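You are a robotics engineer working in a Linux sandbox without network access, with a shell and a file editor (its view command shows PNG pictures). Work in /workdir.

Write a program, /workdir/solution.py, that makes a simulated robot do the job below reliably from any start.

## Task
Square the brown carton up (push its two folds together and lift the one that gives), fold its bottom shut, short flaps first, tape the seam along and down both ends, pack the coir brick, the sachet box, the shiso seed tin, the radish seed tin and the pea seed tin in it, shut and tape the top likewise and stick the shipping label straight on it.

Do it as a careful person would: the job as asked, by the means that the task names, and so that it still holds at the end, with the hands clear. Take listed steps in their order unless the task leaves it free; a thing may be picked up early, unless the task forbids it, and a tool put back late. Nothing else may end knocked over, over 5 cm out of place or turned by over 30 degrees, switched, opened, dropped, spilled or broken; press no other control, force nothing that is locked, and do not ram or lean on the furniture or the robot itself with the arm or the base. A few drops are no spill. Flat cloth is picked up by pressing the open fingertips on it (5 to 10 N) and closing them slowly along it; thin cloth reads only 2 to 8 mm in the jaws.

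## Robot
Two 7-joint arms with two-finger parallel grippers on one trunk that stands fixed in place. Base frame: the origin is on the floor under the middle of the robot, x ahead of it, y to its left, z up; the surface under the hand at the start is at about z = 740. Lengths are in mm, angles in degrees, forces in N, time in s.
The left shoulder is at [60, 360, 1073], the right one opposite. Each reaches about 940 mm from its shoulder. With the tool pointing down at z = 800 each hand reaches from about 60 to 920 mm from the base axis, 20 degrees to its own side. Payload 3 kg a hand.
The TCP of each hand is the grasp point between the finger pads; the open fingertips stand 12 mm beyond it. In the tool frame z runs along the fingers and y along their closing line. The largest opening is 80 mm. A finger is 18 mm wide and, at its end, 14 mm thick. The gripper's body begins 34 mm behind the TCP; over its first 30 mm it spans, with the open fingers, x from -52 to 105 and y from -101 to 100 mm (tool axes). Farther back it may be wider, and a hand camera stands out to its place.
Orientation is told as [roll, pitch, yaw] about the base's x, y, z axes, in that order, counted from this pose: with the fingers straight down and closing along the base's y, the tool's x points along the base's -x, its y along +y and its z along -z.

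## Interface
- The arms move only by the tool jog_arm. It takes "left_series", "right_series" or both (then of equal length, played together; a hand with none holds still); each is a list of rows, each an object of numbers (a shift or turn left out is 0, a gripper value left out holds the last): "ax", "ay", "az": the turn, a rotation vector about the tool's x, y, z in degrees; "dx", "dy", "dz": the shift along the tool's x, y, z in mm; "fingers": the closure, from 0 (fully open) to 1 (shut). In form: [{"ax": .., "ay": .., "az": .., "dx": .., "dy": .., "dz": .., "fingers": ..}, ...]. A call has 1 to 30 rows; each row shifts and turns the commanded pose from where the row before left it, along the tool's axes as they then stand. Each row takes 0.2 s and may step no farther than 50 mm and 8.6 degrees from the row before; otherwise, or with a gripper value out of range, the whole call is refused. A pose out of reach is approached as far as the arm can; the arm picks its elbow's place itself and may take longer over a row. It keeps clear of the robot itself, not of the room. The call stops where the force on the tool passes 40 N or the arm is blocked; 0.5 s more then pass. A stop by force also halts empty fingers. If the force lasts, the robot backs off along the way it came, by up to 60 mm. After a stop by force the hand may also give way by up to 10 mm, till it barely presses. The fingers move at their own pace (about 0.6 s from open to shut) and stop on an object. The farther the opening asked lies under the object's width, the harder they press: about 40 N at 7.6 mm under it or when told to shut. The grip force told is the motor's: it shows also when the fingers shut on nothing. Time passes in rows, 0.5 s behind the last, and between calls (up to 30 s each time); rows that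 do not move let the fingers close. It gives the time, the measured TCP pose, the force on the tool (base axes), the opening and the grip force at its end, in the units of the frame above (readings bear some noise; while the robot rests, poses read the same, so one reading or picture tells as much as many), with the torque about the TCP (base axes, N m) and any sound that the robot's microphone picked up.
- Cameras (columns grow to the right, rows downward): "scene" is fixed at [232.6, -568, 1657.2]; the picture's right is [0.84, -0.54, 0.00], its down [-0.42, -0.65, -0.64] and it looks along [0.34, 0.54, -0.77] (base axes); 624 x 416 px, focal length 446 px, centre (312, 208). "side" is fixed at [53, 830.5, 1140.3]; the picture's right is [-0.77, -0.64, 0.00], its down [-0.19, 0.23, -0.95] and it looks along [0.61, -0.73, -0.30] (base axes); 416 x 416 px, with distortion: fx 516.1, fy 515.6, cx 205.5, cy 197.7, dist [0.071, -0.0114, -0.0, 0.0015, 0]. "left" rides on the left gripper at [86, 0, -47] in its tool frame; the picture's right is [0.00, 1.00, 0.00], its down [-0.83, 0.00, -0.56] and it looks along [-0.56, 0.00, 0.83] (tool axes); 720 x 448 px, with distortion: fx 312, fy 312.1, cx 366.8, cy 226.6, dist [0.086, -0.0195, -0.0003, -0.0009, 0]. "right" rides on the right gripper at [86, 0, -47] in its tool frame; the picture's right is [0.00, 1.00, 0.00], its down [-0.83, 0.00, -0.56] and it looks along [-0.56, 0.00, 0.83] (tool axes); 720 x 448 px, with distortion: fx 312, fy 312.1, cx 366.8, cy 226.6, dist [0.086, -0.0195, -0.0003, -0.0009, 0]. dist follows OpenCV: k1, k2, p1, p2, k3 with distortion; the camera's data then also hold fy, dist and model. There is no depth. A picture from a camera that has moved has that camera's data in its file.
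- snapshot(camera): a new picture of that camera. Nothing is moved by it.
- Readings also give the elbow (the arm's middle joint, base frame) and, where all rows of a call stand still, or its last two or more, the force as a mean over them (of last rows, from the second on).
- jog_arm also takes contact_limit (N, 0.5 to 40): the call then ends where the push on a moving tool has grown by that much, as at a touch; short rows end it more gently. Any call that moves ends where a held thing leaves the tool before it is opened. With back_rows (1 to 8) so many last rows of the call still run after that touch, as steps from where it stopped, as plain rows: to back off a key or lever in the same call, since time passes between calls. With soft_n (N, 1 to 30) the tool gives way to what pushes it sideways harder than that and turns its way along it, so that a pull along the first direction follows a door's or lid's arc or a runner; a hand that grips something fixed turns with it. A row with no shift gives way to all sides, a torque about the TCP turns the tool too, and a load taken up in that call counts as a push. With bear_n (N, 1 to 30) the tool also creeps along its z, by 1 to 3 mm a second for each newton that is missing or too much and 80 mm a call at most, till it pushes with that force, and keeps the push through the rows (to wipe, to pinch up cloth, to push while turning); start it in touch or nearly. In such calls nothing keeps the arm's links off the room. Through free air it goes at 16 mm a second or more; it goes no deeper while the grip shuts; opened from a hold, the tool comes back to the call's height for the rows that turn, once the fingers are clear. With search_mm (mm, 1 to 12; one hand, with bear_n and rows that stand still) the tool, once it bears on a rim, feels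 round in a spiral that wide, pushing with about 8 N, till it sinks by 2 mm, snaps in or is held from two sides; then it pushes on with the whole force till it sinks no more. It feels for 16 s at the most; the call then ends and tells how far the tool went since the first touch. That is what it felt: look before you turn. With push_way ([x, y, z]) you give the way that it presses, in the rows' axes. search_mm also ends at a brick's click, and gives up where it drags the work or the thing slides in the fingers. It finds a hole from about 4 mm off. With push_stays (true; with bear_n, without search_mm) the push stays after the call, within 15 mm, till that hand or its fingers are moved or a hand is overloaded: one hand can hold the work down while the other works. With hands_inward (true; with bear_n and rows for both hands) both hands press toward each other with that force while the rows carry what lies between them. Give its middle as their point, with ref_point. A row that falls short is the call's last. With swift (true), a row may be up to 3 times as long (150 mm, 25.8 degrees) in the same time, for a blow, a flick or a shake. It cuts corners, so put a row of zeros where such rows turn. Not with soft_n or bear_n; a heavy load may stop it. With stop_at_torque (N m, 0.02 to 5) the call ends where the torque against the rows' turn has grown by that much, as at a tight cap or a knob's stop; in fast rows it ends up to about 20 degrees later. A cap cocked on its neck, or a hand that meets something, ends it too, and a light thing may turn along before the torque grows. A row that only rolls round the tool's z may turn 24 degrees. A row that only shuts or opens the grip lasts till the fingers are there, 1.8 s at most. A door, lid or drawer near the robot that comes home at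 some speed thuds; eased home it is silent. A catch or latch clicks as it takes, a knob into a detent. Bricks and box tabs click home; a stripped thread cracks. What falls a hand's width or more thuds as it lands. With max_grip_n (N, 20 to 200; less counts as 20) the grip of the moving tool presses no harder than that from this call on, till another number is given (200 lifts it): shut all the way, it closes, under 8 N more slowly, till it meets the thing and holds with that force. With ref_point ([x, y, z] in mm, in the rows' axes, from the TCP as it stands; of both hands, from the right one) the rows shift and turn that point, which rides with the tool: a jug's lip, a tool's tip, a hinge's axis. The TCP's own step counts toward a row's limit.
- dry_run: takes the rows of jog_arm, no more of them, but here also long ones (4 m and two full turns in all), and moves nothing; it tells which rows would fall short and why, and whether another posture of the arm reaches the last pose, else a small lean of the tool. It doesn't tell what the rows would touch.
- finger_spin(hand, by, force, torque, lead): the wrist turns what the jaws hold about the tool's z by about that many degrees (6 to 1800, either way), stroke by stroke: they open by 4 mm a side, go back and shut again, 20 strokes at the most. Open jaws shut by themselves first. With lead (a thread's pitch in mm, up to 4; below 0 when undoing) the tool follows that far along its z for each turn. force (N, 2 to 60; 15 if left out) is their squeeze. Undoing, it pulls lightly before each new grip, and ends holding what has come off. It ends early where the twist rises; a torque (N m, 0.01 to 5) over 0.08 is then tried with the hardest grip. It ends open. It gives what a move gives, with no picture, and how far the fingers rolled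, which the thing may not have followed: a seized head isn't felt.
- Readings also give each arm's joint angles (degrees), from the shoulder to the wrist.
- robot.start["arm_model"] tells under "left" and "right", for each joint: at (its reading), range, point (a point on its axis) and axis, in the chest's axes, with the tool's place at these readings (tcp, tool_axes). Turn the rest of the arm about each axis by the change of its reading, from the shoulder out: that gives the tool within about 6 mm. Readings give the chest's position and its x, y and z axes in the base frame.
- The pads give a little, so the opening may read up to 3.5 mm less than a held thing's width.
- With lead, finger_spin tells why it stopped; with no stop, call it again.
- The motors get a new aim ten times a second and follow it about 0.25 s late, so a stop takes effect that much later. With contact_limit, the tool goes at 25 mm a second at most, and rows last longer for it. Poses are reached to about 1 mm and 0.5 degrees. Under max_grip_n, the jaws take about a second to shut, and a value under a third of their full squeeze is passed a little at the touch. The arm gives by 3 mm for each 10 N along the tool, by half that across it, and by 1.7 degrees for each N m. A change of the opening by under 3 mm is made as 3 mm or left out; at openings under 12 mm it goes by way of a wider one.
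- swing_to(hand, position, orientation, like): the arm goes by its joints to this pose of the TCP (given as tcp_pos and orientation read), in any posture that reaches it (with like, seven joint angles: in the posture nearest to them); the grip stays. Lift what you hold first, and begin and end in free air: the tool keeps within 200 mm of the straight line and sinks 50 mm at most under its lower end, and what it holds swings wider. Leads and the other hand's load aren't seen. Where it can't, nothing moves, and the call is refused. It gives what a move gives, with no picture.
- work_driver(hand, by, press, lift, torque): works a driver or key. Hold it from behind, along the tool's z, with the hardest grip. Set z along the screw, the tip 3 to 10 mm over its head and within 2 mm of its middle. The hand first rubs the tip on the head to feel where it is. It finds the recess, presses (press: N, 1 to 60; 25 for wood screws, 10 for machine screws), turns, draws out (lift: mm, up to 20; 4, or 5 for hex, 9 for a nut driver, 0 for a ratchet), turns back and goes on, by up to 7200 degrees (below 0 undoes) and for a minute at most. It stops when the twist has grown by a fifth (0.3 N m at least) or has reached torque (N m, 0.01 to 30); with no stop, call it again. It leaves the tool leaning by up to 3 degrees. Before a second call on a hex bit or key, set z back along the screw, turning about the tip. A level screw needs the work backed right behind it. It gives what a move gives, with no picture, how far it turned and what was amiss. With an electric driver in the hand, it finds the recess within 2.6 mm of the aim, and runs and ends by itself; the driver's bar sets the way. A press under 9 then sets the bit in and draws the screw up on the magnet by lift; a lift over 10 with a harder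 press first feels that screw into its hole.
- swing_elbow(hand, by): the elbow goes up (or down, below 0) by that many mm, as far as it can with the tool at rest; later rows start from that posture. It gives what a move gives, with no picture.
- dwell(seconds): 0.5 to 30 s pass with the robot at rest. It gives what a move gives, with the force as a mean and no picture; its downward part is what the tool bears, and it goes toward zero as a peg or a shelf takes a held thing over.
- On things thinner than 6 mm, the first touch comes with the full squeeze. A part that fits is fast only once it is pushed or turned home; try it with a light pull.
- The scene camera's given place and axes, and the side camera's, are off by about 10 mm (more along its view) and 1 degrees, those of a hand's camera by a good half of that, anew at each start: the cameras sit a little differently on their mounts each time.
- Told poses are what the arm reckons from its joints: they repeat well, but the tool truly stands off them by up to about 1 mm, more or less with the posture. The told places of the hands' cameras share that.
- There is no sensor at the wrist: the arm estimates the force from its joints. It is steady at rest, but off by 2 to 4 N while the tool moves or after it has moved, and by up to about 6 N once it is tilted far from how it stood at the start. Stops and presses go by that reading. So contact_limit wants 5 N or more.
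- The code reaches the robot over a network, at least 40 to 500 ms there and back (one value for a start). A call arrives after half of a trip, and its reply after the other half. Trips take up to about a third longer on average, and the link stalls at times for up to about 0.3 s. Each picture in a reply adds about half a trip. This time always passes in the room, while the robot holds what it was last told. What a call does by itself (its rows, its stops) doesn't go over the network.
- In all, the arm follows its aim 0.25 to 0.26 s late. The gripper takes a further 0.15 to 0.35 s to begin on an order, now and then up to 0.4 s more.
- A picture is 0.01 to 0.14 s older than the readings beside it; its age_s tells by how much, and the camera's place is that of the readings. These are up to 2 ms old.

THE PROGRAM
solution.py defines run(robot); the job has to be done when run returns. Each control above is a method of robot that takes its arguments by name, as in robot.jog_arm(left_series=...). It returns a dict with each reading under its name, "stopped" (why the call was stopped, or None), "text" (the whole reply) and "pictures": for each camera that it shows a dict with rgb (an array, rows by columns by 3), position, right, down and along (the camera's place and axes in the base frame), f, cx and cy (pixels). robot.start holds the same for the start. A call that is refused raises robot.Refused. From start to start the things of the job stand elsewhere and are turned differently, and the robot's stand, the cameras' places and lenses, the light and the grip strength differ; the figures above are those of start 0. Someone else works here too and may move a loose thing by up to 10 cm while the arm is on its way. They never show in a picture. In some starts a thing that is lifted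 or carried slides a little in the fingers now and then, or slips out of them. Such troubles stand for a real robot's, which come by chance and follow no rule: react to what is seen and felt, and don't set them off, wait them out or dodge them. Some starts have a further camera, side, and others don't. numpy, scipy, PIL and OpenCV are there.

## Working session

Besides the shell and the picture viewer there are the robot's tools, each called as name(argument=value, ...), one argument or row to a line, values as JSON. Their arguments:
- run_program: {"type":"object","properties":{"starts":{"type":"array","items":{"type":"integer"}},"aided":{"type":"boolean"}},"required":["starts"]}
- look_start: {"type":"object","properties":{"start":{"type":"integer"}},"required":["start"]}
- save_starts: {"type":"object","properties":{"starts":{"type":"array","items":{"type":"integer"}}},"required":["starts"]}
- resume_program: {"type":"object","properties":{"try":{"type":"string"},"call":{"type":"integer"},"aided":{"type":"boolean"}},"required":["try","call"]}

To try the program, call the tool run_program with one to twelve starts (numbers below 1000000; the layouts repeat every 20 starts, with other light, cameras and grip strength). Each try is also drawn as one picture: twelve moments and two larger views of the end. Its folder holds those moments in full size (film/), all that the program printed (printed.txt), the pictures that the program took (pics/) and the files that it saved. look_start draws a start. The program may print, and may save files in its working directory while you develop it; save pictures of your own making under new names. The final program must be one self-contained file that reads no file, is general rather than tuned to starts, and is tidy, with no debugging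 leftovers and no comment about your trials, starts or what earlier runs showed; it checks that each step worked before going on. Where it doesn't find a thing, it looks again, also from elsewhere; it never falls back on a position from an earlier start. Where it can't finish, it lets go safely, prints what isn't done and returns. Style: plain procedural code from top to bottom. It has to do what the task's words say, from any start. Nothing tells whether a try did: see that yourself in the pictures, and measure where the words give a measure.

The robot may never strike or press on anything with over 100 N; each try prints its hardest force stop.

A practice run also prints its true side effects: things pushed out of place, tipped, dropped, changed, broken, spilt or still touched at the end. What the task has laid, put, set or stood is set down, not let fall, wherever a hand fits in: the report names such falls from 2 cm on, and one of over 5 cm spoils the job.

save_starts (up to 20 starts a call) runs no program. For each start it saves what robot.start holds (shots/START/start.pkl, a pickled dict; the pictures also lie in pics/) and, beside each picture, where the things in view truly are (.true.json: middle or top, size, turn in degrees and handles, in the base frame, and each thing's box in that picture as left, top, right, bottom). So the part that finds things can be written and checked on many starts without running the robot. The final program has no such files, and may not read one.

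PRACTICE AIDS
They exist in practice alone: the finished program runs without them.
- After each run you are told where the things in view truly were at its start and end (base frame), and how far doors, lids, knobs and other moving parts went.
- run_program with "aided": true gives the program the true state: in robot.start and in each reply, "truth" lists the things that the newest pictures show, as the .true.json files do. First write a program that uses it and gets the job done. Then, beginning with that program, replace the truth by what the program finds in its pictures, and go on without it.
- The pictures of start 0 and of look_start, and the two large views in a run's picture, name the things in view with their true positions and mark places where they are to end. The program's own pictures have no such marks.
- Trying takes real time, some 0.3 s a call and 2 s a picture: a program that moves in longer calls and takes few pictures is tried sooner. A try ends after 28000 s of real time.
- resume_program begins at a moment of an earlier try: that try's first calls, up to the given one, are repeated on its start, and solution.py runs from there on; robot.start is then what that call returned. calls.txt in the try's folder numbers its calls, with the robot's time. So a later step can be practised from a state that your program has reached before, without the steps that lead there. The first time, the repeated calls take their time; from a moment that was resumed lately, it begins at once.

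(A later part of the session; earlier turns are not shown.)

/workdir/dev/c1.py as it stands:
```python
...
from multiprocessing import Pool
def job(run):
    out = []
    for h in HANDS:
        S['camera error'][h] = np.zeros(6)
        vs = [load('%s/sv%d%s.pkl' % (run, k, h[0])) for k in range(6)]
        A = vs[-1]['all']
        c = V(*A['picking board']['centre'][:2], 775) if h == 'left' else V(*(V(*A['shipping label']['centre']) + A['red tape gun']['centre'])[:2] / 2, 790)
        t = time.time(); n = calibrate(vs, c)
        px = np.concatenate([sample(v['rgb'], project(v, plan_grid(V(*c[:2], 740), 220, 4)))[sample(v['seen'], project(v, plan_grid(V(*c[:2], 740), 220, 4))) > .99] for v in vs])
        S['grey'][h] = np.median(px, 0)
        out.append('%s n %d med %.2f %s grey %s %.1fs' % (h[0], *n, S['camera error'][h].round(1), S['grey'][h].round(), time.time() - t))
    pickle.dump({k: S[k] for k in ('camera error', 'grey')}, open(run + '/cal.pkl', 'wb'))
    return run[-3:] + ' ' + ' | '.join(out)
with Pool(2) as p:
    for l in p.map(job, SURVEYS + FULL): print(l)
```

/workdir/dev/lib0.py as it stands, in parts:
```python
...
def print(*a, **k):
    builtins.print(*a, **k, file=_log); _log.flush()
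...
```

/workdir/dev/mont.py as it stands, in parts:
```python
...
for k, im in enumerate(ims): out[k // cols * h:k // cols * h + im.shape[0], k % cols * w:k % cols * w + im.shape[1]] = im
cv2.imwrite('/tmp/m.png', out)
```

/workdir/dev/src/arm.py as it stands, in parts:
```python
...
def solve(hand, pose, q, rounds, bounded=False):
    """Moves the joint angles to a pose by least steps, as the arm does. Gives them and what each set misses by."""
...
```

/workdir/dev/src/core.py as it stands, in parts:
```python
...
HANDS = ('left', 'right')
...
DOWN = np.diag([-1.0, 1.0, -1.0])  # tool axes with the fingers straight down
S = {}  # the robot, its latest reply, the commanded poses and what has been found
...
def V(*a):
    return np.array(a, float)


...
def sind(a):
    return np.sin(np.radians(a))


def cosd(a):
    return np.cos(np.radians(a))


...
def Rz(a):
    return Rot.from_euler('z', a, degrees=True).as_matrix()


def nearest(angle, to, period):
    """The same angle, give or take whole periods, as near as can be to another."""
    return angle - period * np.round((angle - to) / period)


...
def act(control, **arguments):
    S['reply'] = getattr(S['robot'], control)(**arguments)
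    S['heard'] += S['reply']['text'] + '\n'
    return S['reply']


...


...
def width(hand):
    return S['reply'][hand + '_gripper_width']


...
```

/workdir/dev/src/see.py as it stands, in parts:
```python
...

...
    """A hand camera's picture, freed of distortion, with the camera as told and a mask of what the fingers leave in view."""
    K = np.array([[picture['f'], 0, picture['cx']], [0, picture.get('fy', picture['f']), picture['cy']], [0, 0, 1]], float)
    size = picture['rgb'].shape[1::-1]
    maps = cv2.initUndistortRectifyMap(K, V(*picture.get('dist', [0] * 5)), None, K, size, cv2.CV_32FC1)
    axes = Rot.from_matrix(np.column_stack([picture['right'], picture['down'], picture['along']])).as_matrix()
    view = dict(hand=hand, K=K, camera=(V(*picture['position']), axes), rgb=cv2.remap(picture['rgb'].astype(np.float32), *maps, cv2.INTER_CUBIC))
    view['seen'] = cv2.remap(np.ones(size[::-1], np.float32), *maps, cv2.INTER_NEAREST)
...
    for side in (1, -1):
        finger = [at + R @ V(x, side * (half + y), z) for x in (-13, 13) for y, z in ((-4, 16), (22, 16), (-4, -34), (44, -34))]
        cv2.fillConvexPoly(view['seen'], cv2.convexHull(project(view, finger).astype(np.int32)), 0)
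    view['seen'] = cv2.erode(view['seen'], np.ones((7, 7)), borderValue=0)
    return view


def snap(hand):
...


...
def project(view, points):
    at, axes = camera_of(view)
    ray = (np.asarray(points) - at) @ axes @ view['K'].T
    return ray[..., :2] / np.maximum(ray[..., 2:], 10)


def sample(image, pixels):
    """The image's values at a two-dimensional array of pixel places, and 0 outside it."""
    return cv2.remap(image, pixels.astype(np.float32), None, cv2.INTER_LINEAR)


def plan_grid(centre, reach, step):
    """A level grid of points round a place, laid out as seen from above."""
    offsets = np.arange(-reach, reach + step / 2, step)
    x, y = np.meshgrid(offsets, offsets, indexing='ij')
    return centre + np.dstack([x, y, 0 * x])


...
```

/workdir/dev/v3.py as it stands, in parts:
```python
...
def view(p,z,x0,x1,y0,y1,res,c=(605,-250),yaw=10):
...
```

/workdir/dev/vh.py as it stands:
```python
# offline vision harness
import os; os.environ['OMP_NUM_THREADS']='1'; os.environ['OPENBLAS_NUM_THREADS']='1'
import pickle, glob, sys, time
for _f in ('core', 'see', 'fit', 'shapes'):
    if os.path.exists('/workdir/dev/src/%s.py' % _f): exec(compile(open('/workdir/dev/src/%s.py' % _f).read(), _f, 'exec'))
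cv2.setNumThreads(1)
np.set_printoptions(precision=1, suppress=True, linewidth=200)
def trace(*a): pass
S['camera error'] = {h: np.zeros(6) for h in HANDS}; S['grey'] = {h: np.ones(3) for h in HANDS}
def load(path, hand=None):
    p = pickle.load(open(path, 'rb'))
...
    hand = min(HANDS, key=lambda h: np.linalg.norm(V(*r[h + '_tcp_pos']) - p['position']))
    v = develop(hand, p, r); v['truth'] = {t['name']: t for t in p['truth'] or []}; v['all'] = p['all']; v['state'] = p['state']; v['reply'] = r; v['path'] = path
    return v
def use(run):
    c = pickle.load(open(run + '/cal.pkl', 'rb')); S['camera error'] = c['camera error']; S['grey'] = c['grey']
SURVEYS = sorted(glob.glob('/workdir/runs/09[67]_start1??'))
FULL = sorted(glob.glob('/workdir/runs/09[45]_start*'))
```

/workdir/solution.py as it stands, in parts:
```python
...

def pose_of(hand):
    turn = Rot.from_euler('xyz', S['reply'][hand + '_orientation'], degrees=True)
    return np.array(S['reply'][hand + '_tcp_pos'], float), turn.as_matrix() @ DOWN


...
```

```bash
cd /workdir/dev; python3 - <<'EOF'
s=open('/workdir/dev/src/core.py').read()
s=s.replace("""def pose_of(hand, reply=None):
    reply = reply or S['reply']
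    turn = Rot.from_euler('xyz', reply[hand + '_orientation'], degrees=True)
    return np.array(reply[hand + '_tcp_pos'], float), turn.as_matrix() @ DOWN""","""def pose_of(hand):
    turn = Rot.from_euler('xyz', S['reply'][hand + '_orientation'], degrees=True)
    return np.array(S['reply'][hand + '_tcp_pos'], float), turn.as_matrix() @ DOWN""")
open('/workdir/dev/src/core.py','w').write(s)
s=open('/workdir/dev/src/see.py').read()
s=s.replace("def develop(hand, picture, reply):","def develop(hand, picture):")
s=s.replace("""    at, R = pose_of(hand, reply)
    half = reply[hand + '_gripper_width'] / 2
""","""    (at, R), half = pose_of(hand), width(hand) / 2
""")
s=s.replace("""    reply = act('snapshot', camera=hand)
    return develop(hand, reply['pictures'][hand], reply)""","""    return develop(hand, S['robot'].snapshot(camera=hand)['pictures'][hand])""")
open('/workdir/dev/src/see.py','w').write(s)
s=open('vh.py').read()
a=s.index("    r = p['reply']"); b=s.index("    return v")
s=s[:a]+"""    st = p['state']
    hand = min(HANDS, key=lambda h: np.linalg.norm(st[h][0] + st[h][1] @ V(86, 0, -47) - p['position']))
    name = os.path.basename(path)
    w = p.get('opening')
    if w is None:
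        w = 80 if name.startswith(('sv', 'label')) else 44 if name.startswith('gunnear') else 22 if name.startswith(('grip', 'near', 'back')) else 52 if name.startswith(('held', 'in')) else 70
        if name.startswith(('box', 'done')) and p['rgb'][370:400, 350:385].mean() < 0.45 * np.median(p['rgb'][:100, 300:420]): w = 0
    S['reply'] = {hand + '_tcp_pos': st[hand][0], hand + '_orientation': Rot.from_matrix(st[hand][1] @ DOWN).as_euler('xyz', degrees=True), hand + '_gripper_width': w}
    v = develop(hand, p); v['truth'] = {t['name']: t for t in p['truth'] or []}; v['all'] = p['all']; v['state'] = st; v['path'] = path
"""+s[b:]
s="import warnings; warnings.filterwarnings('ignore')\n"+s
open('vh.py','w').write(s)
EOF
python3 c1.py 2>&1 | cut -c1-190
```

```text
100 l n 934 med 0.38 [ 2.2  1.  -1.2  0.1  0.5 -0. ] grey [ 98. 100.  98.] 1.3s | r n 702 med 0.23 [ 3.5 -3.2  0.7  0.3  0.1  0.2] grey [57. 56. 54.] 1.3s
101 l n 1377 med 0.20 [-3.8 -1.7 -1.  -0.1 -0.7  0.2] grey [138. 136. 129.] 1.3s | r n 762 med 0.30 [ 0.2 -3.7  4.9  0.6 -0.2  0.4] grey [116. 118. 115.] 1.4s
102 l n 1503 med 0.17 [ 3.3 -5.3  4.1  0.1  0.2 -0.4] grey [111. 111. 109.] 1.4s | r n 980 med 0.23 [-3.8  1.9  6.8  0.6 -0.2 -0.5] grey [92. 95. 89.] 1.2s
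103 l n 1244 med 0.22 [ 1.   2.3 -3.2 -0.1  0.7 -0.2] grey [118. 119. 113.] 1.3s | r n 416 med 0.17 [-3.4  4.7  1.2 -0.2 -0.4  0.1] grey [119. 119. 116.] 1.1s
104 l n 1247 med 0.28 [-3.6  5.2 -5.1 -0.4 -0.5 -0.1] grey [123. 124. 121.] 1.3s | r n 770 med 0.29 [ 1.3 -3.8 -1.6  0.4 -0.  -0.4] grey [116. 116. 111.] 1.3s
105 l n 1726 med 0.22 [ 0.5 -2.4  4.5  0.3 -0.1 -0.2] grey [119. 115. 105.] 1.4s | r n 944 med 0.18 [-2.9 -0.8 -0.7  0.2 -0.  -0. ] grey [105.  98.  84.] 1.2s
106 l n 1165 med 0.34 [-1.7  0.1  0.7  0.5  0.8 -0.2] grey [112. 111. 109.] 1.5s | r n 564 med 0.29 [ 3.4  2.8 -5.2 -0.2  0.1 -0.1] grey [88. 85. 79.] 1.2s
107 l n 1641 med 0.14 [-1.2  0.8  8.3 -0.   0.   0.2] grey [136. 145. 148.] 1.3s | r n 961 med 0.25 [ 5.2  3.6  4.1 -0.2  0.2 -0.1] grey [110. 116. 112.] 1.3s
108 l n 1359 med 0.16 [-6.2 -2.5 -6.8  0.1  0.   0.1] grey [121. 120. 115.] 1.3s | r n 679 med 0.19 [ 0.4 -1.4 -0.5  0.2 -0.1 -0. ] grey [92. 93. 85.] 1.3s
109 l n 1531 med 0.17 [-3.5 -5.4  4.7 -0.2  0.1 -0.1] grey [138. 140. 143.] 1.3s | r n 939 med 0.20 [-1.2  6.2 -2.   0.  -0.1  0.1] grey [112. 112. 107.] 1.2s
110 l n 1494 med 0.13 [ 1.8  0.1  2.9 -0.  -0.5  0.1] grey [129. 127. 124.] 1.4s | r n 256 med 3.27 [-1.2 -0.7 -4.1  0.6 -0.3 -0.2] grey [122. 125. 129.] 1.3s
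111 l n 1312 med 0.17 [ 4.7 -5.3 12.7  0.2  0.1 -0.1] grey [102.  95.  87.] 1.3s | r n 556 med 0.20 [ 0.1 -1.  -2.3 -0.  -0.5 -0.4] grey [98. 93. 85.] 1.2s
112 l n 821 med 0.22 [ 7.7  3.  -4.4 -0.3  0.6  0.1] grey [131. 127. 114.] 1.2s | r n 571 med 0.21 [-1.3 -1.4  0.2 -0.3  0.4 -0. ] grey [128. 122. 106.] 1.2s
113 l n 1927 med 0.24 [ 3.9  3.  -0.5  0.1  0.2  0.4] grey [100.  97.  90.] 1.3s | r n 915 med 0.37 [-2.9 -2.9 -0.9  0.1 -0.1 -0.1] grey [106.  98.  86.] 1.3s
114 l n 1350 med 0.15 [-3.8  0.9  5.3 -0.1 -0.8 -0. ] grey [121. 125. 128.] 1.3s | r n 482 med 0.31 [-1.7 -2.5  3.5  0.4  0.1  0.3] grey [120. 119. 115.] 1.2s
115 l n 1232 med 0.15 [-0.5  0.1 -4.3 -0.5 -0.6 -0.2] grey [108. 106. 101.] 1.3s | r n 703 med 0.22 [ 1.1  0.9 -0.8  0.3 -0.1  0.5] grey [103. 103.  98.] 1.2s
116 l n 1464 med 0.14 [ 1.3 -0.2 -5.6 -0.1 -0.2 -0.2] grey [126. 123. 113.] 1.3s | r n 712 med 0.20 [ 1.4  2.6  0.   0.1  0.2 -0. ] grey [124. 117. 105.] 1.3s
117 l n 1478 med 0.20 [  0.1  -1.2 -11.6  -0.2   0.1  -0.3] grey [106. 113. 110.] 1.4s | r n 715 med 0.43 [ 2.6  0.4  6.9  0.2  0.1 -0.1] grey [114. 119. 114.] 1.4s
118 l n 1119 med 0.17 [ 2.4  1.5  5.8  0.  -0.  -0.1] grey [137. 140. 144.] 1.4s | r n 513 med 0.48 [-1.1  2.3 -1.   0.   0.1  0.3] grey [127. 130. 129.] 1.4s
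119 l n 997 med 0.21 [ -3.1  -7.1 -10.9   0.1   0.1   0.4] grey [ 98. 100.  98.] 1.4s | r n 931 med 0.24 [-1.5  0.2 -8.  -0.1  0.2 -0.2] grey [93. 97. 92.] 1.4s
t22 l n 1465 med 0.24 [-1.7 -6.   0.1  0.4  0.1 -0.1] grey [88. 93. 93.] 1.5s | r n 918 med 0.23 [ 2.9  0.6 -4.5 -0.2  0.2  0.2] grey [99. 99. 92.] 1.3s
t27 l n 1428 med 0.15 [ 1.9 -2.   6.4  0.1 -0.3 -0.2] grey [132. 135. 128.] 1.3s | r n 795 med 0.20 [ 5.1  5.9 -0.7 -0.4 -0.1  0.2] grey [126. 120. 106.] 1.2s
t30 l n 1185 med 0.15 [ 1.5 -1.  -2.5  0.1  0.1  0.3] grey [154. 157. 158.] 1.3s | r n 229 med 0.33 [ 3.7 -0.  -0.1  0.1  0.  -0.1] grey [120. 126. 129.] 1.2s
t33 l n 1743 med 0.16 [-6.4 -5.9 -1.7 -0.1 -0.1 -0.1] grey [105. 104.  95.] 1.4s | r n 922 med 0.29 [-1.4  1.4 -1.9 -0.2 -0.4  0.1] grey [98. 98. 89.] 1.4s
t34 l n 685 med 0.19 [ 5.9 -3.4  4.3  0.4 -0.2  0.3] grey [182. 181. 171.] 1.2s | r n 332 med 1.76 [-1.7 -4.1 -0.9  0.5  0.1  0.2] grey [138. 146. 141.] 1.2s
t39 l n 1304 med 0.21 [  2.6   0.3 -13.8  -0.5   0.   -0.2] grey [122. 124. 117.] 1.3s | r n 789 med 0.17 [0.  0.8 0.3 0.2 0.3 0.1] grey [111. 109.  99.] 1.2s
t22 l n 1516 med 0.23 [-1.6 -6.1 -0.9  0.4  0.1 -0.1] grey [91. 96. 96.] 1.5s | r n 924 med 0.29 [ 2.4  0.1 -3.1 -0.3  0.3  0. ] grey [99. 99. 92.] 1.3s
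t27 l n 1391 med 0.16 [ 2.5 -2.8  5.7  0.  -0.4 -0.3] grey [132. 135. 128.] 1.3s | r n 730 med 0.24 [ 4.9  6.  -0.2 -0.3 -0.1  0.2] grey [126. 120. 106.] 1.1s
t30 l n 1262 med 0.17 [ 1.9 -1.7 -1.6 -0.   0.1  0.4] grey [156. 158. 158.] 1.4s | r n 232 med 0.44 [3.2 0.1 0.6 0.1 0.1 0.1] grey [120. 127. 130.] 1.2s
t33 l n 1734 med 0.15 [-7.1 -6.5 -5.  -0.1 -0.  -0.3] grey [102. 102.  93.] 1.4s | r n 973 med 0.29 [-1.8  1.4 -1.2 -0.2 -0.4 -0. ] grey [95. 96. 87.] 1.5s
t34 l n 678 med 0.19 [ 6.1 -3.4  4.5  0.4 -0.3  0.4] grey [182. 181. 171.] 1.2s | r n 357 med 1.10 [-1.9 -3.9 -1.5  0.5  0.1  0.3] grey [137. 145. 141.] 1.3s
```

```bash
cd /workdir/dev; cat > c2.py <<'EOF'
exec(open('/workdir/dev/vh.py').read())
from collections import defaultdict
D = defaultdict(list)
def hsv(v):
    return cv2.cvtColor(np.maximum(cv2.GaussianBlur(v['rgb'], (0, 0), 0.8), 0.5) / S['grey'][v['hand']].astype(np.float32), cv2.COLOR_RGB2HSV)
rng = np.random.default_rng(0)
def add(k, v, H, P):
    px = project(v, P)[None]; ok = sample(v['seen'], px)[0] > .99
    if ok.sum() > 20:
        q = cv2.remap(H, px.astype(np.float32), None, cv2.INTER_NEAREST)[0][ok]; D[k].append(q)
def rect(t, x0, x1, y0, y1, z, off=0): 
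    return V(*t['centre'][:2], 0) + np.column_stack([rng.uniform(x0, x1, 200), rng.uniform(y0, y1, 200), np.full(200, z)]) @ Rz(t['yaw'] + off).T
for run in SURVEYS:
    use(run)
    for k in range(6):
        v = load('%s/sv%dl.pkl' % (run, k)); H = hsv(v); A = v['all']
        if k == 0: continue
        for n in ('shiso', 'radish', 'pea'): add(n, v, H, rect(A[n + ' seed tin'], -20, -15, -10, 10, 786))
        add('sachet', v, H, rect(A['sachet box'], -22, -17, -38, 38, 776))
        add('coir', v, H, rect(A['coir brick'], -22, 22, 32, 46, 780))
        add('band', v, H, rect(A['coir brick'], -22, 22, 14, 19, 780))
        add('board', v, H, rect(A['picking board'], -90, -85, -120, 120, 746))
        add('table', v, H, rect(A['picking board'], -125, -105, -120, 120, 740))
        v = load('%s/sv%dr.pkl' % (run, k)); H = hsv(v); A = v['all']
        add('handle', v, H, rect(A['red tape gun'], -145, -35, -24, -12, 784))
        add('hub', v, H, rect(A['red tape gun'], 16, 56, -8, 27, 798))
        add('roll', v, H, rect(A['red tape gun'], 26, 46, 50, 57, 793))
        add('label', v, H, rect(A['shipping label'], -36, -32, -45, 45, 815))
    for f in glob.glob(run + '/sheet*.pkl'):
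        v = load(f); add('sheet', v, hsv(v), rect(v['all']['brown carton'], -115, 115, -240, 100, 748, 90))
for k, L in D.items():
    M = np.array([[np.median((q[:, 0] + 60) % 360 - 60), np.median(q[:, 1]) * 100, np.median(q[:, 2]) * 100] for q in L])
    print('%-7s' % k, 'hue', np.percentile(M[:, 0], [0, 3, 50, 97, 100]).round(), 'sat', np.percentile(M[:, 1], [0, 3, 50, 97, 100]).round(), 'val', np.percentile(M[:, 2], [0, 3, 50, 97, 100]).round())
print(A['shipping label'], A['picking board'], A['red tape gun'], A['label feeder'], A['pea seed tin'])
EOF
python3 c2.py
```

```text
shiso   hue [-52. -48. -43. -26. 289.] sat [ 9. 19. 56. 65. 66.] val [ 71.  75.  89. 137. 193.]
radish  hue [-17.  -6.  -4.   3.  15.] sat [16. 24. 70. 76. 77.] val [122. 130. 149. 188. 211.]
pea     hue [ 89.  96. 105. 119. 128.] sat [10. 17. 59. 69. 72.] val [ 81.  89. 102. 148. 197.]
sachet  hue [43. 45. 48. 52. 61.] sat [30. 38. 73. 82. 83.] val [151. 158. 187. 211. 218.]
coir    hue [20. 20. 21. 23. 23.] sat [58. 59. 61. 65. 67.] val [61. 64. 78. 91. 95.]
band    hue [32. 34. 41. 49. 68.] sat [ 8. 10. 14. 18. 20.] val [140. 154. 185. 209. 219.]
board   hue [-16.   7.  31.  54. 263.] sat [ 1.  2.  5. 64. 72.] val [118. 125. 160. 179. 184.]
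table   hue [ 47. 189. 214. 238. 245.] sat [ 1.  1.  4.  9. 46.] val [ 80.  83. 102. 119. 149.]
handle  hue [-1. -1.  2.  4.  4.] sat [48. 49. 61. 67. 68.] val [121. 127. 159. 179. 187.]
hub     hue [-3. -2.  1.  3.  4.] sat [39. 41. 54. 72. 77.] val [130. 137. 162. 190. 200.]
roll    hue [19. 22. 27. 32. 33.] sat [28. 29. 53. 77. 81.] val [124. 133. 164. 204. 216.]
label   hue [-41. -25. 223. 280. 289.] sat [ 1.  1.  3.  8. 13.] val [171. 180. 213. 243. 264.]
sheet   hue [29. 29. 31. 33. 34.] sat [38. 39. 42. 45. 45.] val [121. 122. 135. 167. 177.]
{'name': 'shipping label', 'centre': [572.0, -450.0, 815.0], 'size': [76.0, 100.0, 0.0], 'yaw': -90.0, 'tilt': 0, 'foot_top_z': [814.0, 816.0]} {'name': 'picking board', 'centre': [574.0, 374.0, 743.0], 'size': [190.0, 280.0, 6.0], 'yaw': 41.0, 'tilt': 0, 'foot_top_z': [740.0, 746.0]} {'name': 'red tape gun', 'centre': [528.0, -284.0, 769.0], 'size': [307.0, 125.0, 58.0], 'yaw': 14.0, 'tilt': 0, 'foot_top_z': [740.0, 798.0], 'handles': [[441.0, -323.0, 769.0]]} {'name': 'label feeder', 'centre': [605.0, -450.0, 777.0], 'size': [120.0, 118.0, 75.0], 'yaw': -90.0, 'tilt': 0, 'foot_top_z': [740.0, 815.0]} {'name': 'pea seed tin', 'centre': [550.0, 475.0, 766.0], 'size': [54.0, 54.0, 40.0], 'yaw': 53.0, 'tilt': 0, 'foot_top_z': [746.0, 786.0]}
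```

```bash
cd /workdir/dev; cat > src/fit.py <<'EOF'


# ---------------------------------------------------------------- finding shapes in pictures

# Ranges of hue (degrees), saturation and brightness, with the table's grey taken as neutral and 1.
COLOURS = {
    'card': ((17, 46), (0.22, 2), (0.1, 9)),
    'coir': ((12, 28), (0.45, 2), (0.1, 1.25)),
    'tape': ((20, 36), (0.58, 2), (0.1, 9)),
    'yellow': ((40, 64), (0.27, 2), (0.7, 9)),
    'purple': ((-68, -20), (0.13, 2), (0.2, 9)),
    'red': ((-15, 11), (0.18, 2), (0.3, 9)),
    'green': ((78, 140), (0.14, 2), (0.2, 9)),
    'white': ((-999, 999), (-1, 0.22), (1.45, 9)),
    'pale': ((-999, 999), (-1, 0.14), (1.25, 9)),
}


def likeness(view, colour):
    """How well each pixel matches a colour, from 0 to 1."""
    if colour not in view:
        balanced = np.maximum(cv2.GaussianBlur(view['rgb'], (0, 0), 0.8), 1) / S['grey'][view['hand']]
        hue, saturation, brightness = cv2.split(cv2.cvtColor(balanced.astype(np.float32), cv2.COLOR_RGB2HSV))
        view[colour] = np.ones_like(hue)
        for values, (low, high), blur in zip(((hue + 100) % 360 - 100, saturation, brightness), COLOURS[colour], (6, 0.1, 0.3)):
            view[colour] *= np.clip(np.minimum(values - low, high - values) / blur + 0.5, 0, 1)
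    return view[colour]


def outline(parts, view):
    """Points along the visible outline of some convex parts, each as a blend of their corners, and the outward direction at each."""
    corners = project(view, np.concatenate(parts)).clip(-2000, 2000)
    solid, unity = np.zeros_like(view['seen']), np.eye(len(corners))
    blends, normals, first = [], [], 0
    for part in parts:
        hull = first + cv2.convexHull(corners[first:first + len(part)].astype(np.float32), returnPoints=False)[:, 0]
        cv2.fillConvexPoly(solid, np.int32(corners[hull] * 16), 1, shift=4)
        first += len(part)
        for a, b in zip(hull, np.roll(hull, -1)):
            (dx, dy), length = corners[b] - corners[a], np.linalg.norm(corners[b] - corners[a])
            count = int(length / 4 + 0.6)
            blends += [unity[a] + (unity[b] - unity[a]) * (k + 0.5) / count for k in range(count)]
            normals += [(dy / length, -dx / length)] * count if count else []
    blends, normals = np.reshape(blends, (-1, len(corners))), np.reshape(normals, (-1, 2))
    pixels = project(view, blends @ np.concatenate(parts))
    outer = sample(solid, (pixels + 3 * normals)[None])[0] < 0.1
    visible = outer & (sample(view['seen'], pixels[None])[0] > 0.9)
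    return blends[visible], normals[visible], pixels[visible], outer.sum()


def edges(parts, view, colour, reach):
    """Where the thing's colour ends near each point of its outline, and how clear an edge that is."""
    blends, normals, pixels, whole = outline(parts, view)
    steps = np.arange(-reach - 3, reach + 3.1, 0.5)
    lines = np.vstack([pixels[:, None] + normals[:, None] * steps[:, None], np.zeros((1, len(steps), 2))])
    alike, rgb = sample(likeness(view, colour), lines)[:-1], sample(view['rgb'], lines)[:-1]
    drop = np.maximum(alike[:, :-12] + alike[:, 1:-11] - alike[:, 11:-1] - alike[:, 12:], 0) / 2
    contrast = np.linalg.norm(rgb[:, 4:-8] - rgb[:, 8:-4], axis=2) * (sample(view['seen'], lines)[:-1, 6:-6] > 0.9)
    strength = contrast * (drop > 0.3)
    best = np.argmax(np.sqrt(strength) * drop / (1 + (steps[6:-6] / reach) ** 2), 1)
    near = (abs(np.arange(strength.shape[1]) - best[:, None]) <= 3) * strength ** 3 + 1e-9
    offset = near @ steps[6:-6] / near.sum(1)
    rows = np.arange(len(best))
    return blends, normals, pixels + normals * offset[:, None], drop[rows, best] * (strength[rows, best] > 4), whole


def fit(shape, colour, views, guess, spread):
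    """Fits a shape's outline to the pictures. Gives its figures and the share of the outline that lies on edges."""
    change = np.zeros(len(guess))
    for reach in (16, 12, 8, 5, 3, 2):
        found = [edges(shape(*(guess + change * spread)), view, colour, reach) for view in views]
        clear = np.concatenate([f[3] for f in found])

        def misses(change):
            corners = np.concatenate(shape(*(guess + change * spread)))
            return np.concatenate([((project(view, f[0] @ corners) - f[2]) * f[1]).sum(1) for view, f in zip(views, found)])

        miss = misses(change)
        slopes = np.column_stack([misses(change + 0.01 * step) - miss for step in np.eye(len(guess))]) / 0.01
        step = np.zeros(len(guess))
        for scale in np.geomspace(reach, 0.2 * reach + 0.3, 6):
            weighted = slopes.T * clear / (1 + ((miss + slopes @ step) / scale) ** 2) ** 2
            step = -np.linalg.solve(weighted @ slopes + 4 * np.eye(len(guess)), weighted @ miss + 4 * change)
        change += step
    on_edges = ((abs(miss + slopes @ step) < 1.3) & (clear > 0)).sum()
    return guess + change * spread, on_edges / max(len(miss), 0.6 * sum(f[4] for f in found), 1)


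def likely_places(shape, colour, views, guess, reach, turn):
    """The few places and headings within reach at which most of a shape falls on its colour."""
    offsets = plan_grid(V(0, 0, 0), reach, max(reach / 22, 4)).reshape(-1, 3)
    rng, best = np.random.default_rng(0), []
    for by in np.linspace(-turn, turn, 2 * int(np.ceil(turn / 12)) + 1):
        parts = shape(*guess[:2], guess[2] + by, *guess[3:])
        points = np.concatenate([rng.dirichlet(np.full(len(part), 1.5 / len(part)), 120 // len(parts)) @ part for part in parts])
        pixels = [project(view, points + offsets[:, None]) for view in views]
        seen = sum(sample(view['seen'], px).mean(1) for view, px in zip(views, pixels))
        score = sum(sample(likeness(view, colour) * view['seen'], px).mean(1) for view, px in zip(views, pixels)) / (seen + 0.3)
        for k in range(2):
            top = np.argmax(score)
            best.append((score[top], guess + np.pad([*offsets[top, :2], by], (0, len(guess) - 3))))
            score[np.linalg.norm(offsets - offsets[top], axis=1) < 40] = 0
    return [place for score, place in sorted(best, key=lambda entry: -entry[0])[:5]]


def locate(shape, colour, views, guess, spread, reach=130, turn=36):
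    """Finds a shape near where it is guessed to be. Its first three figures are x, y and heading."""
    guess, spread = V(*guess), V(*spread)
    best = fit(shape, colour, views, guess, spread)
    if best[1] < 0.85:
        for start in likely_places(shape, colour, views, guess, reach, turn):
            best = max(best, fit(shape, colour, views, start, spread), key=lambda result: result[1])
    return max(best, fit(shape, colour, views, best[0], spread), key=lambda result: result[1] + 0.03 * (result is not best))
EOF
cat > src/shapes.py <<'EOF'


# ---------------------------------------------------------------- the shapes of things, as lists of convex parts

def block(xs, ys, zs):
    return np.array([(x, y, z) for x in xs for y in ys for z in zs], float)


def disc(x, y, z, radius):
    return np.array([(x + radius * cosd(a), y + radius * sind(a), z) for a in range(0, 360, 15)])


def laid(parts, x, y, heading):
    turn = Rz(heading).T
    return [part @ turn + V(x, y, 0) for part in parts]


def rigid(*parts):
    return lambda x, y, heading: laid(parts, x, y, heading)


SHEET = rigid(block((-125, 125), (-260, 110), (741, 747)))
BOARD = rigid(block((-95, 95), (-140, 140), (741, 746)))
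GUN = rigid(block((-153, -23), (-29, -7), (754, 784)), disc(36, 9.5, 798, 37))
LABEL = rigid(block((-50, 50), (-38, 38), (815,)))
TIN = rigid(disc(0, 0, 786, 25))
SACHET = rigid(block((-24, 24), (-42.5, 42.5), (746, 776)))
COIR = rigid(*[block((-26, 26), (25 * side, 50 * side), (746, 780)) for side in (1, -1)])
EOF
cat >> vh.py <<'EOF'
def draw(v, parts, colour=None, z=2, crop=True):
    im = np.clip(v['rgb'] / S['grey'][v['hand']] * 110, 0, 255).astype(np.uint8)[:, :, ::-1]
    im = cv2.resize(im, None, fx=z, fy=z, interpolation=cv2.INTER_CUBIC)
    b, n, px, ok, _ = edges(parts, v, colour, 3)
    P = project(v, b @ np.concatenate(parts))
    for p, q, o in zip(P, px, ok):
        good = o > 0 and np.linalg.norm(p - q) < 1.3
        cv2.circle(im, tuple(np.int32((p + .5) * z - .5 + .5)), 1, (0, 255, 0) if good else (255, 0, 255), -1)
    if crop and len(P):
        lo = np.maximum(P.min(0) - 25, 0).astype(int) * z; hi = (P.max(0) + 25).astype(int) * z
        im = im[lo[1]:hi[1], lo[0]:hi[0]]
    return im
def show(ims, cols=4, w=480):
    ims = [cv2.resize(i, None, fx=min(w / i.shape[1], w * .8 / i.shape[0]), fy=min(w / i.shape[1], w * .8 / i.shape[0]), interpolation=cv2.INTER_AREA) for i in ims]
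    h = max(i.shape[0] for i in ims)
    out = np.zeros((h * -(-len(ims) // cols), w * cols, 3), np.uint8)
    for k, im in enumerate(ims): out[k // cols * h:k // cols * h + im.shape[0], k % cols * w:k % cols * w + im.shape[1]] = im
    cv2.imwrite('/tmp/m.png', out)
def tp(t, off=0): return V(*t['centre'][:2], t['yaw'] + off)
EOF
cat > c3.py <<'EOF'
exec(open('/workdir/dev/vh.py').read())
run = SURVEYS[3]; use(run); ims = []
def go1(name, shape, colour, f, off=0):
    v = load(glob.glob(run + '/' + f)[0]); g = tp(v['all'][name], off); t = time.time()
    p, q = fit(shape, colour, [v], g + V(3, -3, 2), V(20, 20, 10)); print(name, p - g, round(q, 2), round(time.time() - t, 2)); ims.append(draw(v, shape(*p), colour, 4))
go1('brown carton', SHEET, 'card', 'sheet*l.pkl', 90)
go1('picking board', BOARD, 'pale', 'sv1l.pkl')
go1('red tape gun', GUN, 'red', 'sv1r.pkl')
go1('red tape gun', GUN, 'red', 'sv2r.pkl')
go1('shipping label', LABEL, 'white', 'label*.pkl', 90)
go1('pea seed tin', TIN, 'green', 'sv3l.pkl')
go1('sachet box', SACHET, 'yellow', 'sv3l.pkl')
go1('coir brick', COIR, 'coir', 'sv3l.pkl')
show(ims)
EOF
python3 c3.py
```

```text
brown carton [-1.1 -3.9  0.5] 0.57 0.02
picking board [-1.   0.6  0.2] 0.91 0.02
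red tape gun [-0.7  1.  -0.5] 0.94 0.02
red tape gun [ 0.2  1.1 -0.4] 0.93 0.02
shipping label [-2.5  1.6  0.6] 0.5 0.02
pea seed tin [-0.3 -1.2  1.7] 0.91 0.02
sachet box [-2.2  0.2  0.5] 1.0 0.02
coir brick [-0.  -0.4  0.4] 0.6 0.02
```

View /tmp/m.png

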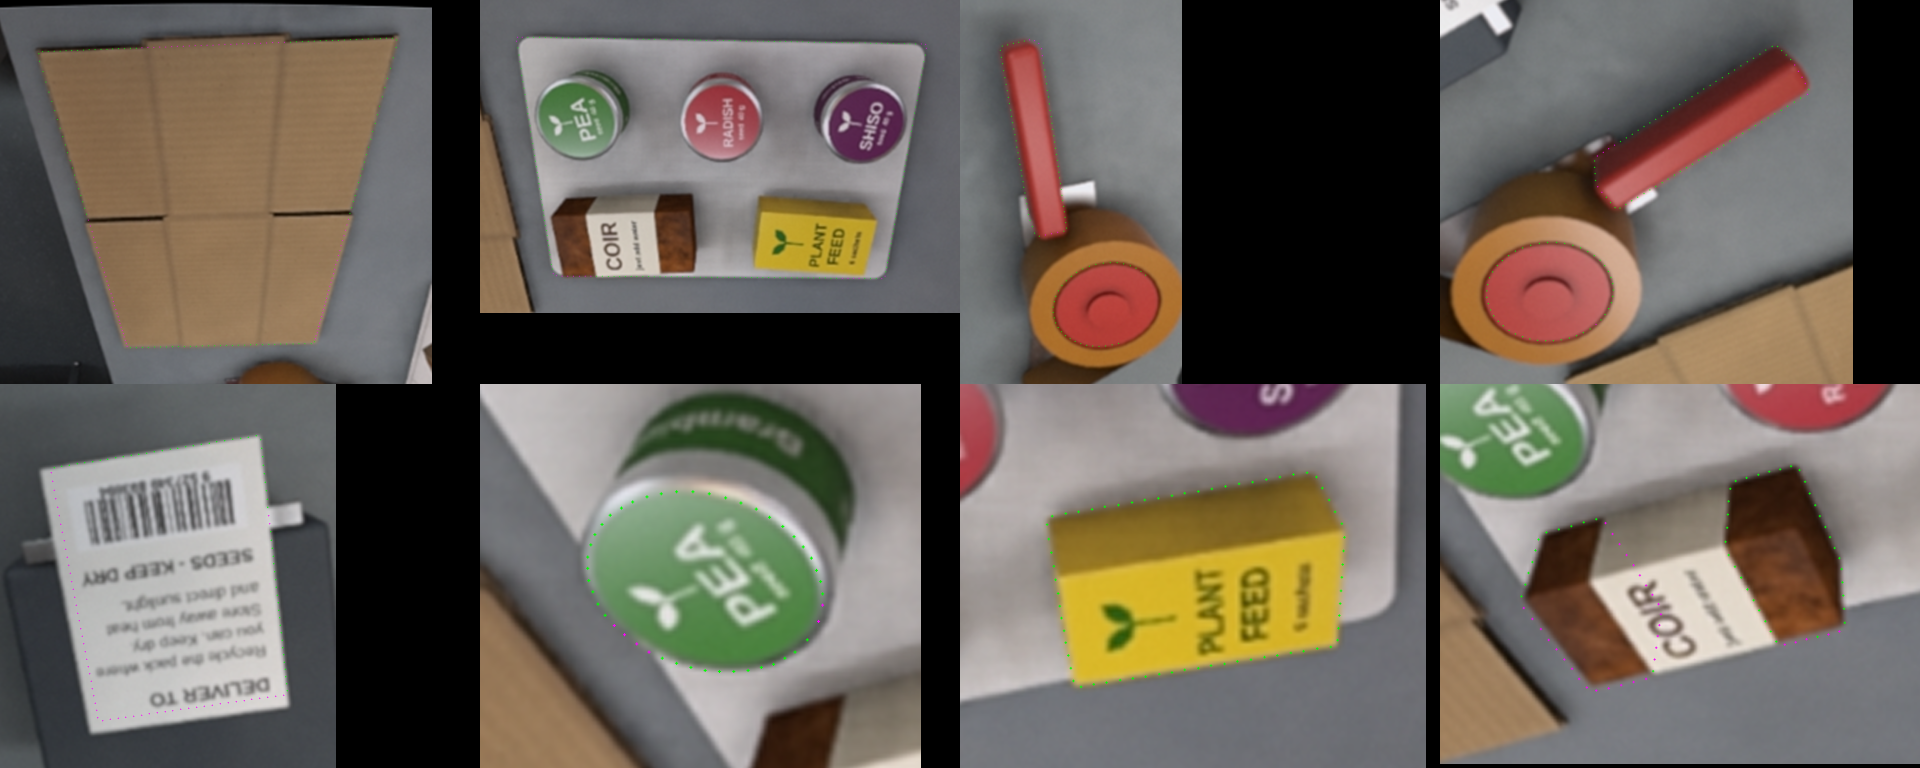

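```bash
cd /workdir/dev; cat > c4.py <<'EOF'
exec(open('/workdir/dev/vh.py').read())
np.set_printoptions(precision=2)
def study(name, shape, colour, pat, dims, off=0, sp=3):
    R = []
    for run in SURVEYS:
        use(run); vs = [load(f) for p in pat for f in sorted(glob.glob(run + '/' + p))]
        g = np.r_[tp(vs[-1]['all'][name], off), dims]
        p, q = fit(shape, colour, vs, g, np.r_[10, 10, 5, np.ones(len(dims)) * sp]); p, q = fit(shape, colour, vs, p, np.r_[10, 10, 5, np.ones(len(dims)) * sp])
        d = Rz(g[2]).T @ V(*(p - g)[:2], 0)
        R.append(np.r_[d[:2], (p - g)[2], p[3:], q])
    R = np.array(R); print(name, '\n  med', np.median(R, 0), '\n  sd ', R.std(0))
study('shipping label', lambda x, y, h, a, b, z: laid([block((-a, a), (-b, b), (z,))], x, y, h), 'white', ['sv[1-5]r.pkl', 'label*.pkl'], [52, 40, 815], 90)
study('red tape gun', lambda x, y, h, x0, x1, y0, y1, z0, z1, cx, cy, cz, r: laid([block((x0, x1), (y0, y1), (z0, z1)), disc(cx, cy, cz, r)], x, y, h), 'red', ['sv[1-5]r.pkl', 'gun*.pkl'], [-153, -23, -29, -7, 754, 784, 36, 9.5, 798, 37], sp=1)
study('pea seed tin', lambda x, y, h, r, z: laid([disc(0, 0, z, r)], x, y, h), 'green', ['sv[1-5]l.pkl'], [25, 786])
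study('shiso seed tin', lambda x, y, h, r, z: laid([disc(0, 0, z, r)], x, y, h), 'purple', ['sv[1-5]l.pkl'], [25, 786])
study('sachet box', lambda x, y, h, a, b, z0, z1: laid([block((-a, a), (-b, b), (z0, z1))], x, y, h), 'yellow', ['sv[1-5]l.pkl'], [24, 42.5, 746, 776])
study('coir brick', lambda x, y, h, a, b, z0, z1: laid([block((-a, a), (-b, b), (z0, z1))], x, y, h), 'coir', ['sv[1-5]l.pkl'], [26, 50, 746, 780])
study('picking board', lambda x, y, h, a, b, z0, z1: laid([block((-a, a), (-b, b), (z0, z1))], x, y, h), 'pale', ['sv[1-5]l.pkl'], [95, 140, 741, 746])
study('brown carton', lambda x, y, h, y0, y1, f0, f1, a, b, z: laid([block((-50.5, 50.5), (y0, y1), (741, 747)), block((-a, a), (f0, -40), (744, z + 3)), block((-b, b), (-40, f1), (744, z))], x, y, h), 'card', ['sheet*.pkl'], [-262, 111, -258, 108, 126, 123, 748], 90)
EOF
python3 c4.py
```

```text
shipping label 
  med [  0.4    0.25   0.05  50.32  38.28 815.16   0.98] 
  sd  [0.86 1.22 0.28 0.61 0.47 0.62 0.07]
red tape gun 
  med [   0.46    0.51    0.03 -152.97  -22.9   -28.13   -7.5   754.64  782.55   35.9     9.1   794.09   38.1     0.95] 
  sd  [0.79 0.85 0.35 0.97 0.24 0.28 0.09 0.59 0.5  0.81 0.23 0.78 0.35 0.02]
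pea seed tin 
  med [  0.15   0.16  -0.04  24.06 785.78   0.91] 
  sd  [1.16 1.06 0.33 0.43 0.6  0.04]
shiso seed tin 
  med [  0.6   -0.11   0.01  24.18 785.74   0.9 ] 
  sd  [1.06 1.46 0.28 0.57 0.94 0.04]
sachet box 
  med [  0.16   0.25   0.04  23.71  42.17 745.28 775.26   0.98] 
  sd  [0.84 1.01 0.36 0.27 0.41 1.08 0.74 0.02]
coir brick 
  med [  0.47  -0.17   0.07  25.68  49.73 746.54 778.25   0.68] 
  sd  [0.86 0.72 0.33 0.27 0.44 0.54 0.57 0.02]
picking board 
  med [  0.02  -0.16   0.08  94.92 139.87 744.03 745.22   0.83] 
  sd  [0.81 0.76 0.34 0.85 1.17 1.07 0.82 0.03]
brown carton 
  med [   0.09    1.19   -0.05 -258.11  107.8  -255.17  104.82  126.48  123.4   749.26    0.9 ] 
  sd  [0.88 1.46 0.38 1.22 1.18 1.11 1.16 0.98 1.07 1.52 0.04]
```

```bash
cd /workdir/dev; python3 - <<'EOF'
s=open('src/shapes.py').read()
s=s[:s.index("SHEET =")]+'''SHEET = rigid(block((-50.5, 50.5), (-257, 109), (741, 747)), block((-126.5, 126.5), (-254, -40), (744, 752)), block((-123.5, 123.5), (-40, 106), (744, 749)))
BOARD = rigid(block((-95, 95), (-140, 140), (744, 746)))
GUN = rigid(block((-152.5, -22.5), (-28, -7), (754.5, 783)), disc(36.4, 9.6, 794, 38))
LABEL = rigid(block((-50.3, 50.3), (-38.3, 38.3), (815,)))
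TIN = rigid(disc(0, 0, 786, 24.2))
SACHET = rigid(block((-23.8, 23.8), (-42.3, 42.3), (746, 775.5)))
COIR = rigid(block((-25.7, 25.7), (-49.7, 49.7), (746.5, 779)))
'''
open('src/shapes.py','w').write(s)
EOF
cat > c5.py <<'EOF'
exec(open('/workdir/dev/vh.py').read())
def one(name, shape, colour, pats, off=0, turn=36):
    vs = [load(f) for p in pats for f in sorted(glob.glob(run + '/' + p))]
    g = tp(vs[-1]['all'][name], off); r = np.random.default_rng(1)
    p, q = locate(shape, colour, vs, g + V(70, -60, turn * .7), V(20, 20, 10), turn=turn)
    d = p - g; d[2] = nearest(d[2], 0, 180) if turn else 0
    return '%5.1f %5.1f %4.1f %3d' % (*d, q * 100)
print('        label             gun               sheet             pea               sachet            coir              board')
for run in SURVEYS:
    use(run); t = time.time()
    print(run[-3:], ' | '.join([one('shipping label', LABEL, 'white', ['label*.pkl'], 90), one('red tape gun', GUN, 'red', ['gun*.pkl']), one('brown carton', SHEET, 'card', ['sheet*.pkl'], 90),
          one('pea seed tin', TIN, 'green', ['sv3l.pkl'], turn=0), one('sachet box', SACHET, 'yellow', ['sv3l.pkl'], turn=90), one('coir brick', COIR, 'coir', ['sv3l.pkl'], turn=90), one('picking board', BOARD, 'pale', ['sv3l.pkl'], turn=90)]), '%.1fs' % (time.time() - t))
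EOF
python3 c5.py
```

```text
        label             gun               sheet             pea               sachet            coir              board
100   0.1   0.3  0.4  98 |   0.5   0.0 -0.0  96 |   0.2  -3.7 -0.3  86 |   0.8  -1.1  0.0 100 |   1.1   2.0  1.8  98 |   2.6  -0.3  0.9  40 |   3.2   0.7  0.8  55 1.5s
101   1.1  -1.7  0.0  98 |   0.8  -1.4  0.6  96 |  -1.3  -2.1  0.7  89 |  -0.7  -0.3  0.0 100 |  -1.1  -1.6  0.5  95 |  -1.2  -1.5  0.4  74 |  -0.2  -1.7  0.4  77 1.5s
102   0.1   0.8  0.8  98 |  -1.4   0.7 -0.3 100 |   0.0   0.1 -0.3  77 |   0.5  -0.5  0.0  94 |   0.1   1.7 -0.2 100 |   0.2   0.6  0.0  71 |  -1.7   1.9  0.0  66 1.4s
103  16.2  -7.9 -89.5  56 |   3.0   0.9  0.3  95 |  -1.6   1.2  0.5  70 |  -0.9  -0.9  0.0  93 |  -2.0   0.4  0.3 100 |  -0.8   0.3  0.2  70 |  -0.8  -0.0  0.3  69 1.5s
104   1.7  -0.4 -0.3  98 |   0.0  -0.5 -0.2  92 |  -0.8  -0.7  0.2  82 |   1.3  -0.4  0.0  95 |  -1.0  -1.0  0.2 100 |  -0.1  -0.5 -0.2  69 |   1.1  -1.4 -0.0  60 1.4s
105   0.1  -0.4  0.5  59 |  -0.7  -0.0 -0.6  91 |   2.3   2.8 -0.1  82 |  -1.6   1.2  0.0  81 |  -0.7   1.1  0.5 100 |  -0.6   0.6  0.5  68 |  -0.8   0.9  0.5  85 1.6s
106   2.5   0.9  0.4  60 |  -0.3  -0.2 -0.1  71 |  -0.6   1.7 -0.4  77 |   1.0   1.4  0.0  96 |  -0.6  -0.2 -0.2  98 |  -0.2   1.3 -0.1  68 |   0.1   1.4 -0.2  74 1.5s
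107  -0.3   0.3 -0.1  98 |  -0.9   0.1 -0.1  99 |   0.0   1.4 -0.0  95 |  -0.5   1.4  0.0  81 |  -1.5   0.7  0.2 100 |  -0.9   1.1  0.1  68 |  -0.6   0.8  0.2  85 1.5s
108  -0.0   0.3  0.1  98 |  -0.2   0.6 -0.0 100 |  -0.1   0.1  0.1  95 |   0.1   1.4  0.0 100 |   0.7  -0.4 -0.4 100 |   0.1  -0.3 -0.5  77 |   1.1  -0.4 -0.5  58 1.6s
109   1.0   0.8 -0.0  98 |   1.4   0.5 -0.2 100 |   2.1  -0.0 -0.4  84 |   3.4  -0.8  0.0  97 |   1.4  -1.5  0.1 100 |   1.4   0.2  0.1  69 |   1.4  -0.2  0.2  72 1.6s
110   1.3   0.1 -0.1  51 |  -0.5  -0.0  0.9  92 |  -0.1   1.3  0.2  84 |   0.7   0.8  0.0  75 |   1.4   0.4 -0.1 100 |   0.9   0.7  0.2  69 |   0.5   0.6  0.2  85 1.6s
111   1.0   0.3  0.4  88 |  -0.7   0.3 -0.6  91 |   0.1   1.9  0.3  92 |  -1.4   0.7  0.0  72 |  -1.4   0.7 -0.4 100 |  -1.5   0.1 -0.4  72 |  -1.4   0.5 -0.4  83 1.6s
112   0.5   1.1  0.1  98 |   1.0   0.3  0.5 100 |  -0.2  -1.4 -0.1  94 |   0.5  -1.4  0.0 100 |   0.2  -0.1  0.8  86 |   0.1  -1.2 -0.2  69 | -23.9 -31.7  0.4  46 1.4s
113   2.6   0.3  0.6  98 |  -1.3  -0.0 -0.0  94 |   1.0   0.6 -0.3  89 |   1.7   0.8  0.0  84 |  -0.5  -0.3 -0.1 100 |   0.5   0.4 -0.1  69 |  -0.5   0.0 -0.1  72 1.4s
114  -0.2  -0.5  0.6  98 |   0.6   0.2  0.2 100 |   0.4  -1.9 -0.2  84 |  -1.4  -1.0  0.0  94 |  -1.3  -0.8  0.3 100 |  -1.9  -0.1  0.3  68 |  -1.5  -0.7  0.2  72 1.7s
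115   0.2   0.5 -0.1  98 |   0.3   0.5  0.3 100 |   0.4  -1.0 -0.1  83 |   0.8   0.1  0.0  94 |  -0.2  -1.4  0.1 100 |  -0.6   0.2  0.3  68 |   0.9  -1.1  0.2  61 1.7s
116   0.2  -1.1  0.2  98 |   0.7  -0.0  0.1  99 |  -0.4  -1.4  0.1  88 |  -0.3  -0.3  0.0  90 |  -1.1  -0.1 -0.0 100 |  -0.2  -0.3 -0.1  68 |  -0.6  -0.2 -0.2  73 1.7s
117  -1.3   0.1  0.3  90 |  -0.4   0.9  0.2  97 |  -0.4  -0.5  0.4  89 |  -0.8   2.2  0.0  94 |  -2.0  -1.2 -0.8 100 |  -1.5  -0.4 -0.4  50 |   1.1  -1.6 -0.6  53 1.6s
118   1.0  -0.2  0.3  98 |   1.7  -0.4 -0.4  99 |   1.2   0.4 -0.5  93 |   1.5  -1.8  0.0  89 |   2.6  -0.7 -0.2 100 |   2.2  -1.1 -0.3  68 |   1.8  -1.0 -0.0  67 1.4s
119   0.6  -0.7 -0.1  97 |   0.3  -0.1 -0.5  94 |   0.8  -0.3 -0.4  87 |   0.4  -1.5  0.0  95 |  -0.2  -0.1  0.4 100 |   0.3  -1.3  0.3  60 |   1.0  -0.8 -0.0  71 1.4s
```

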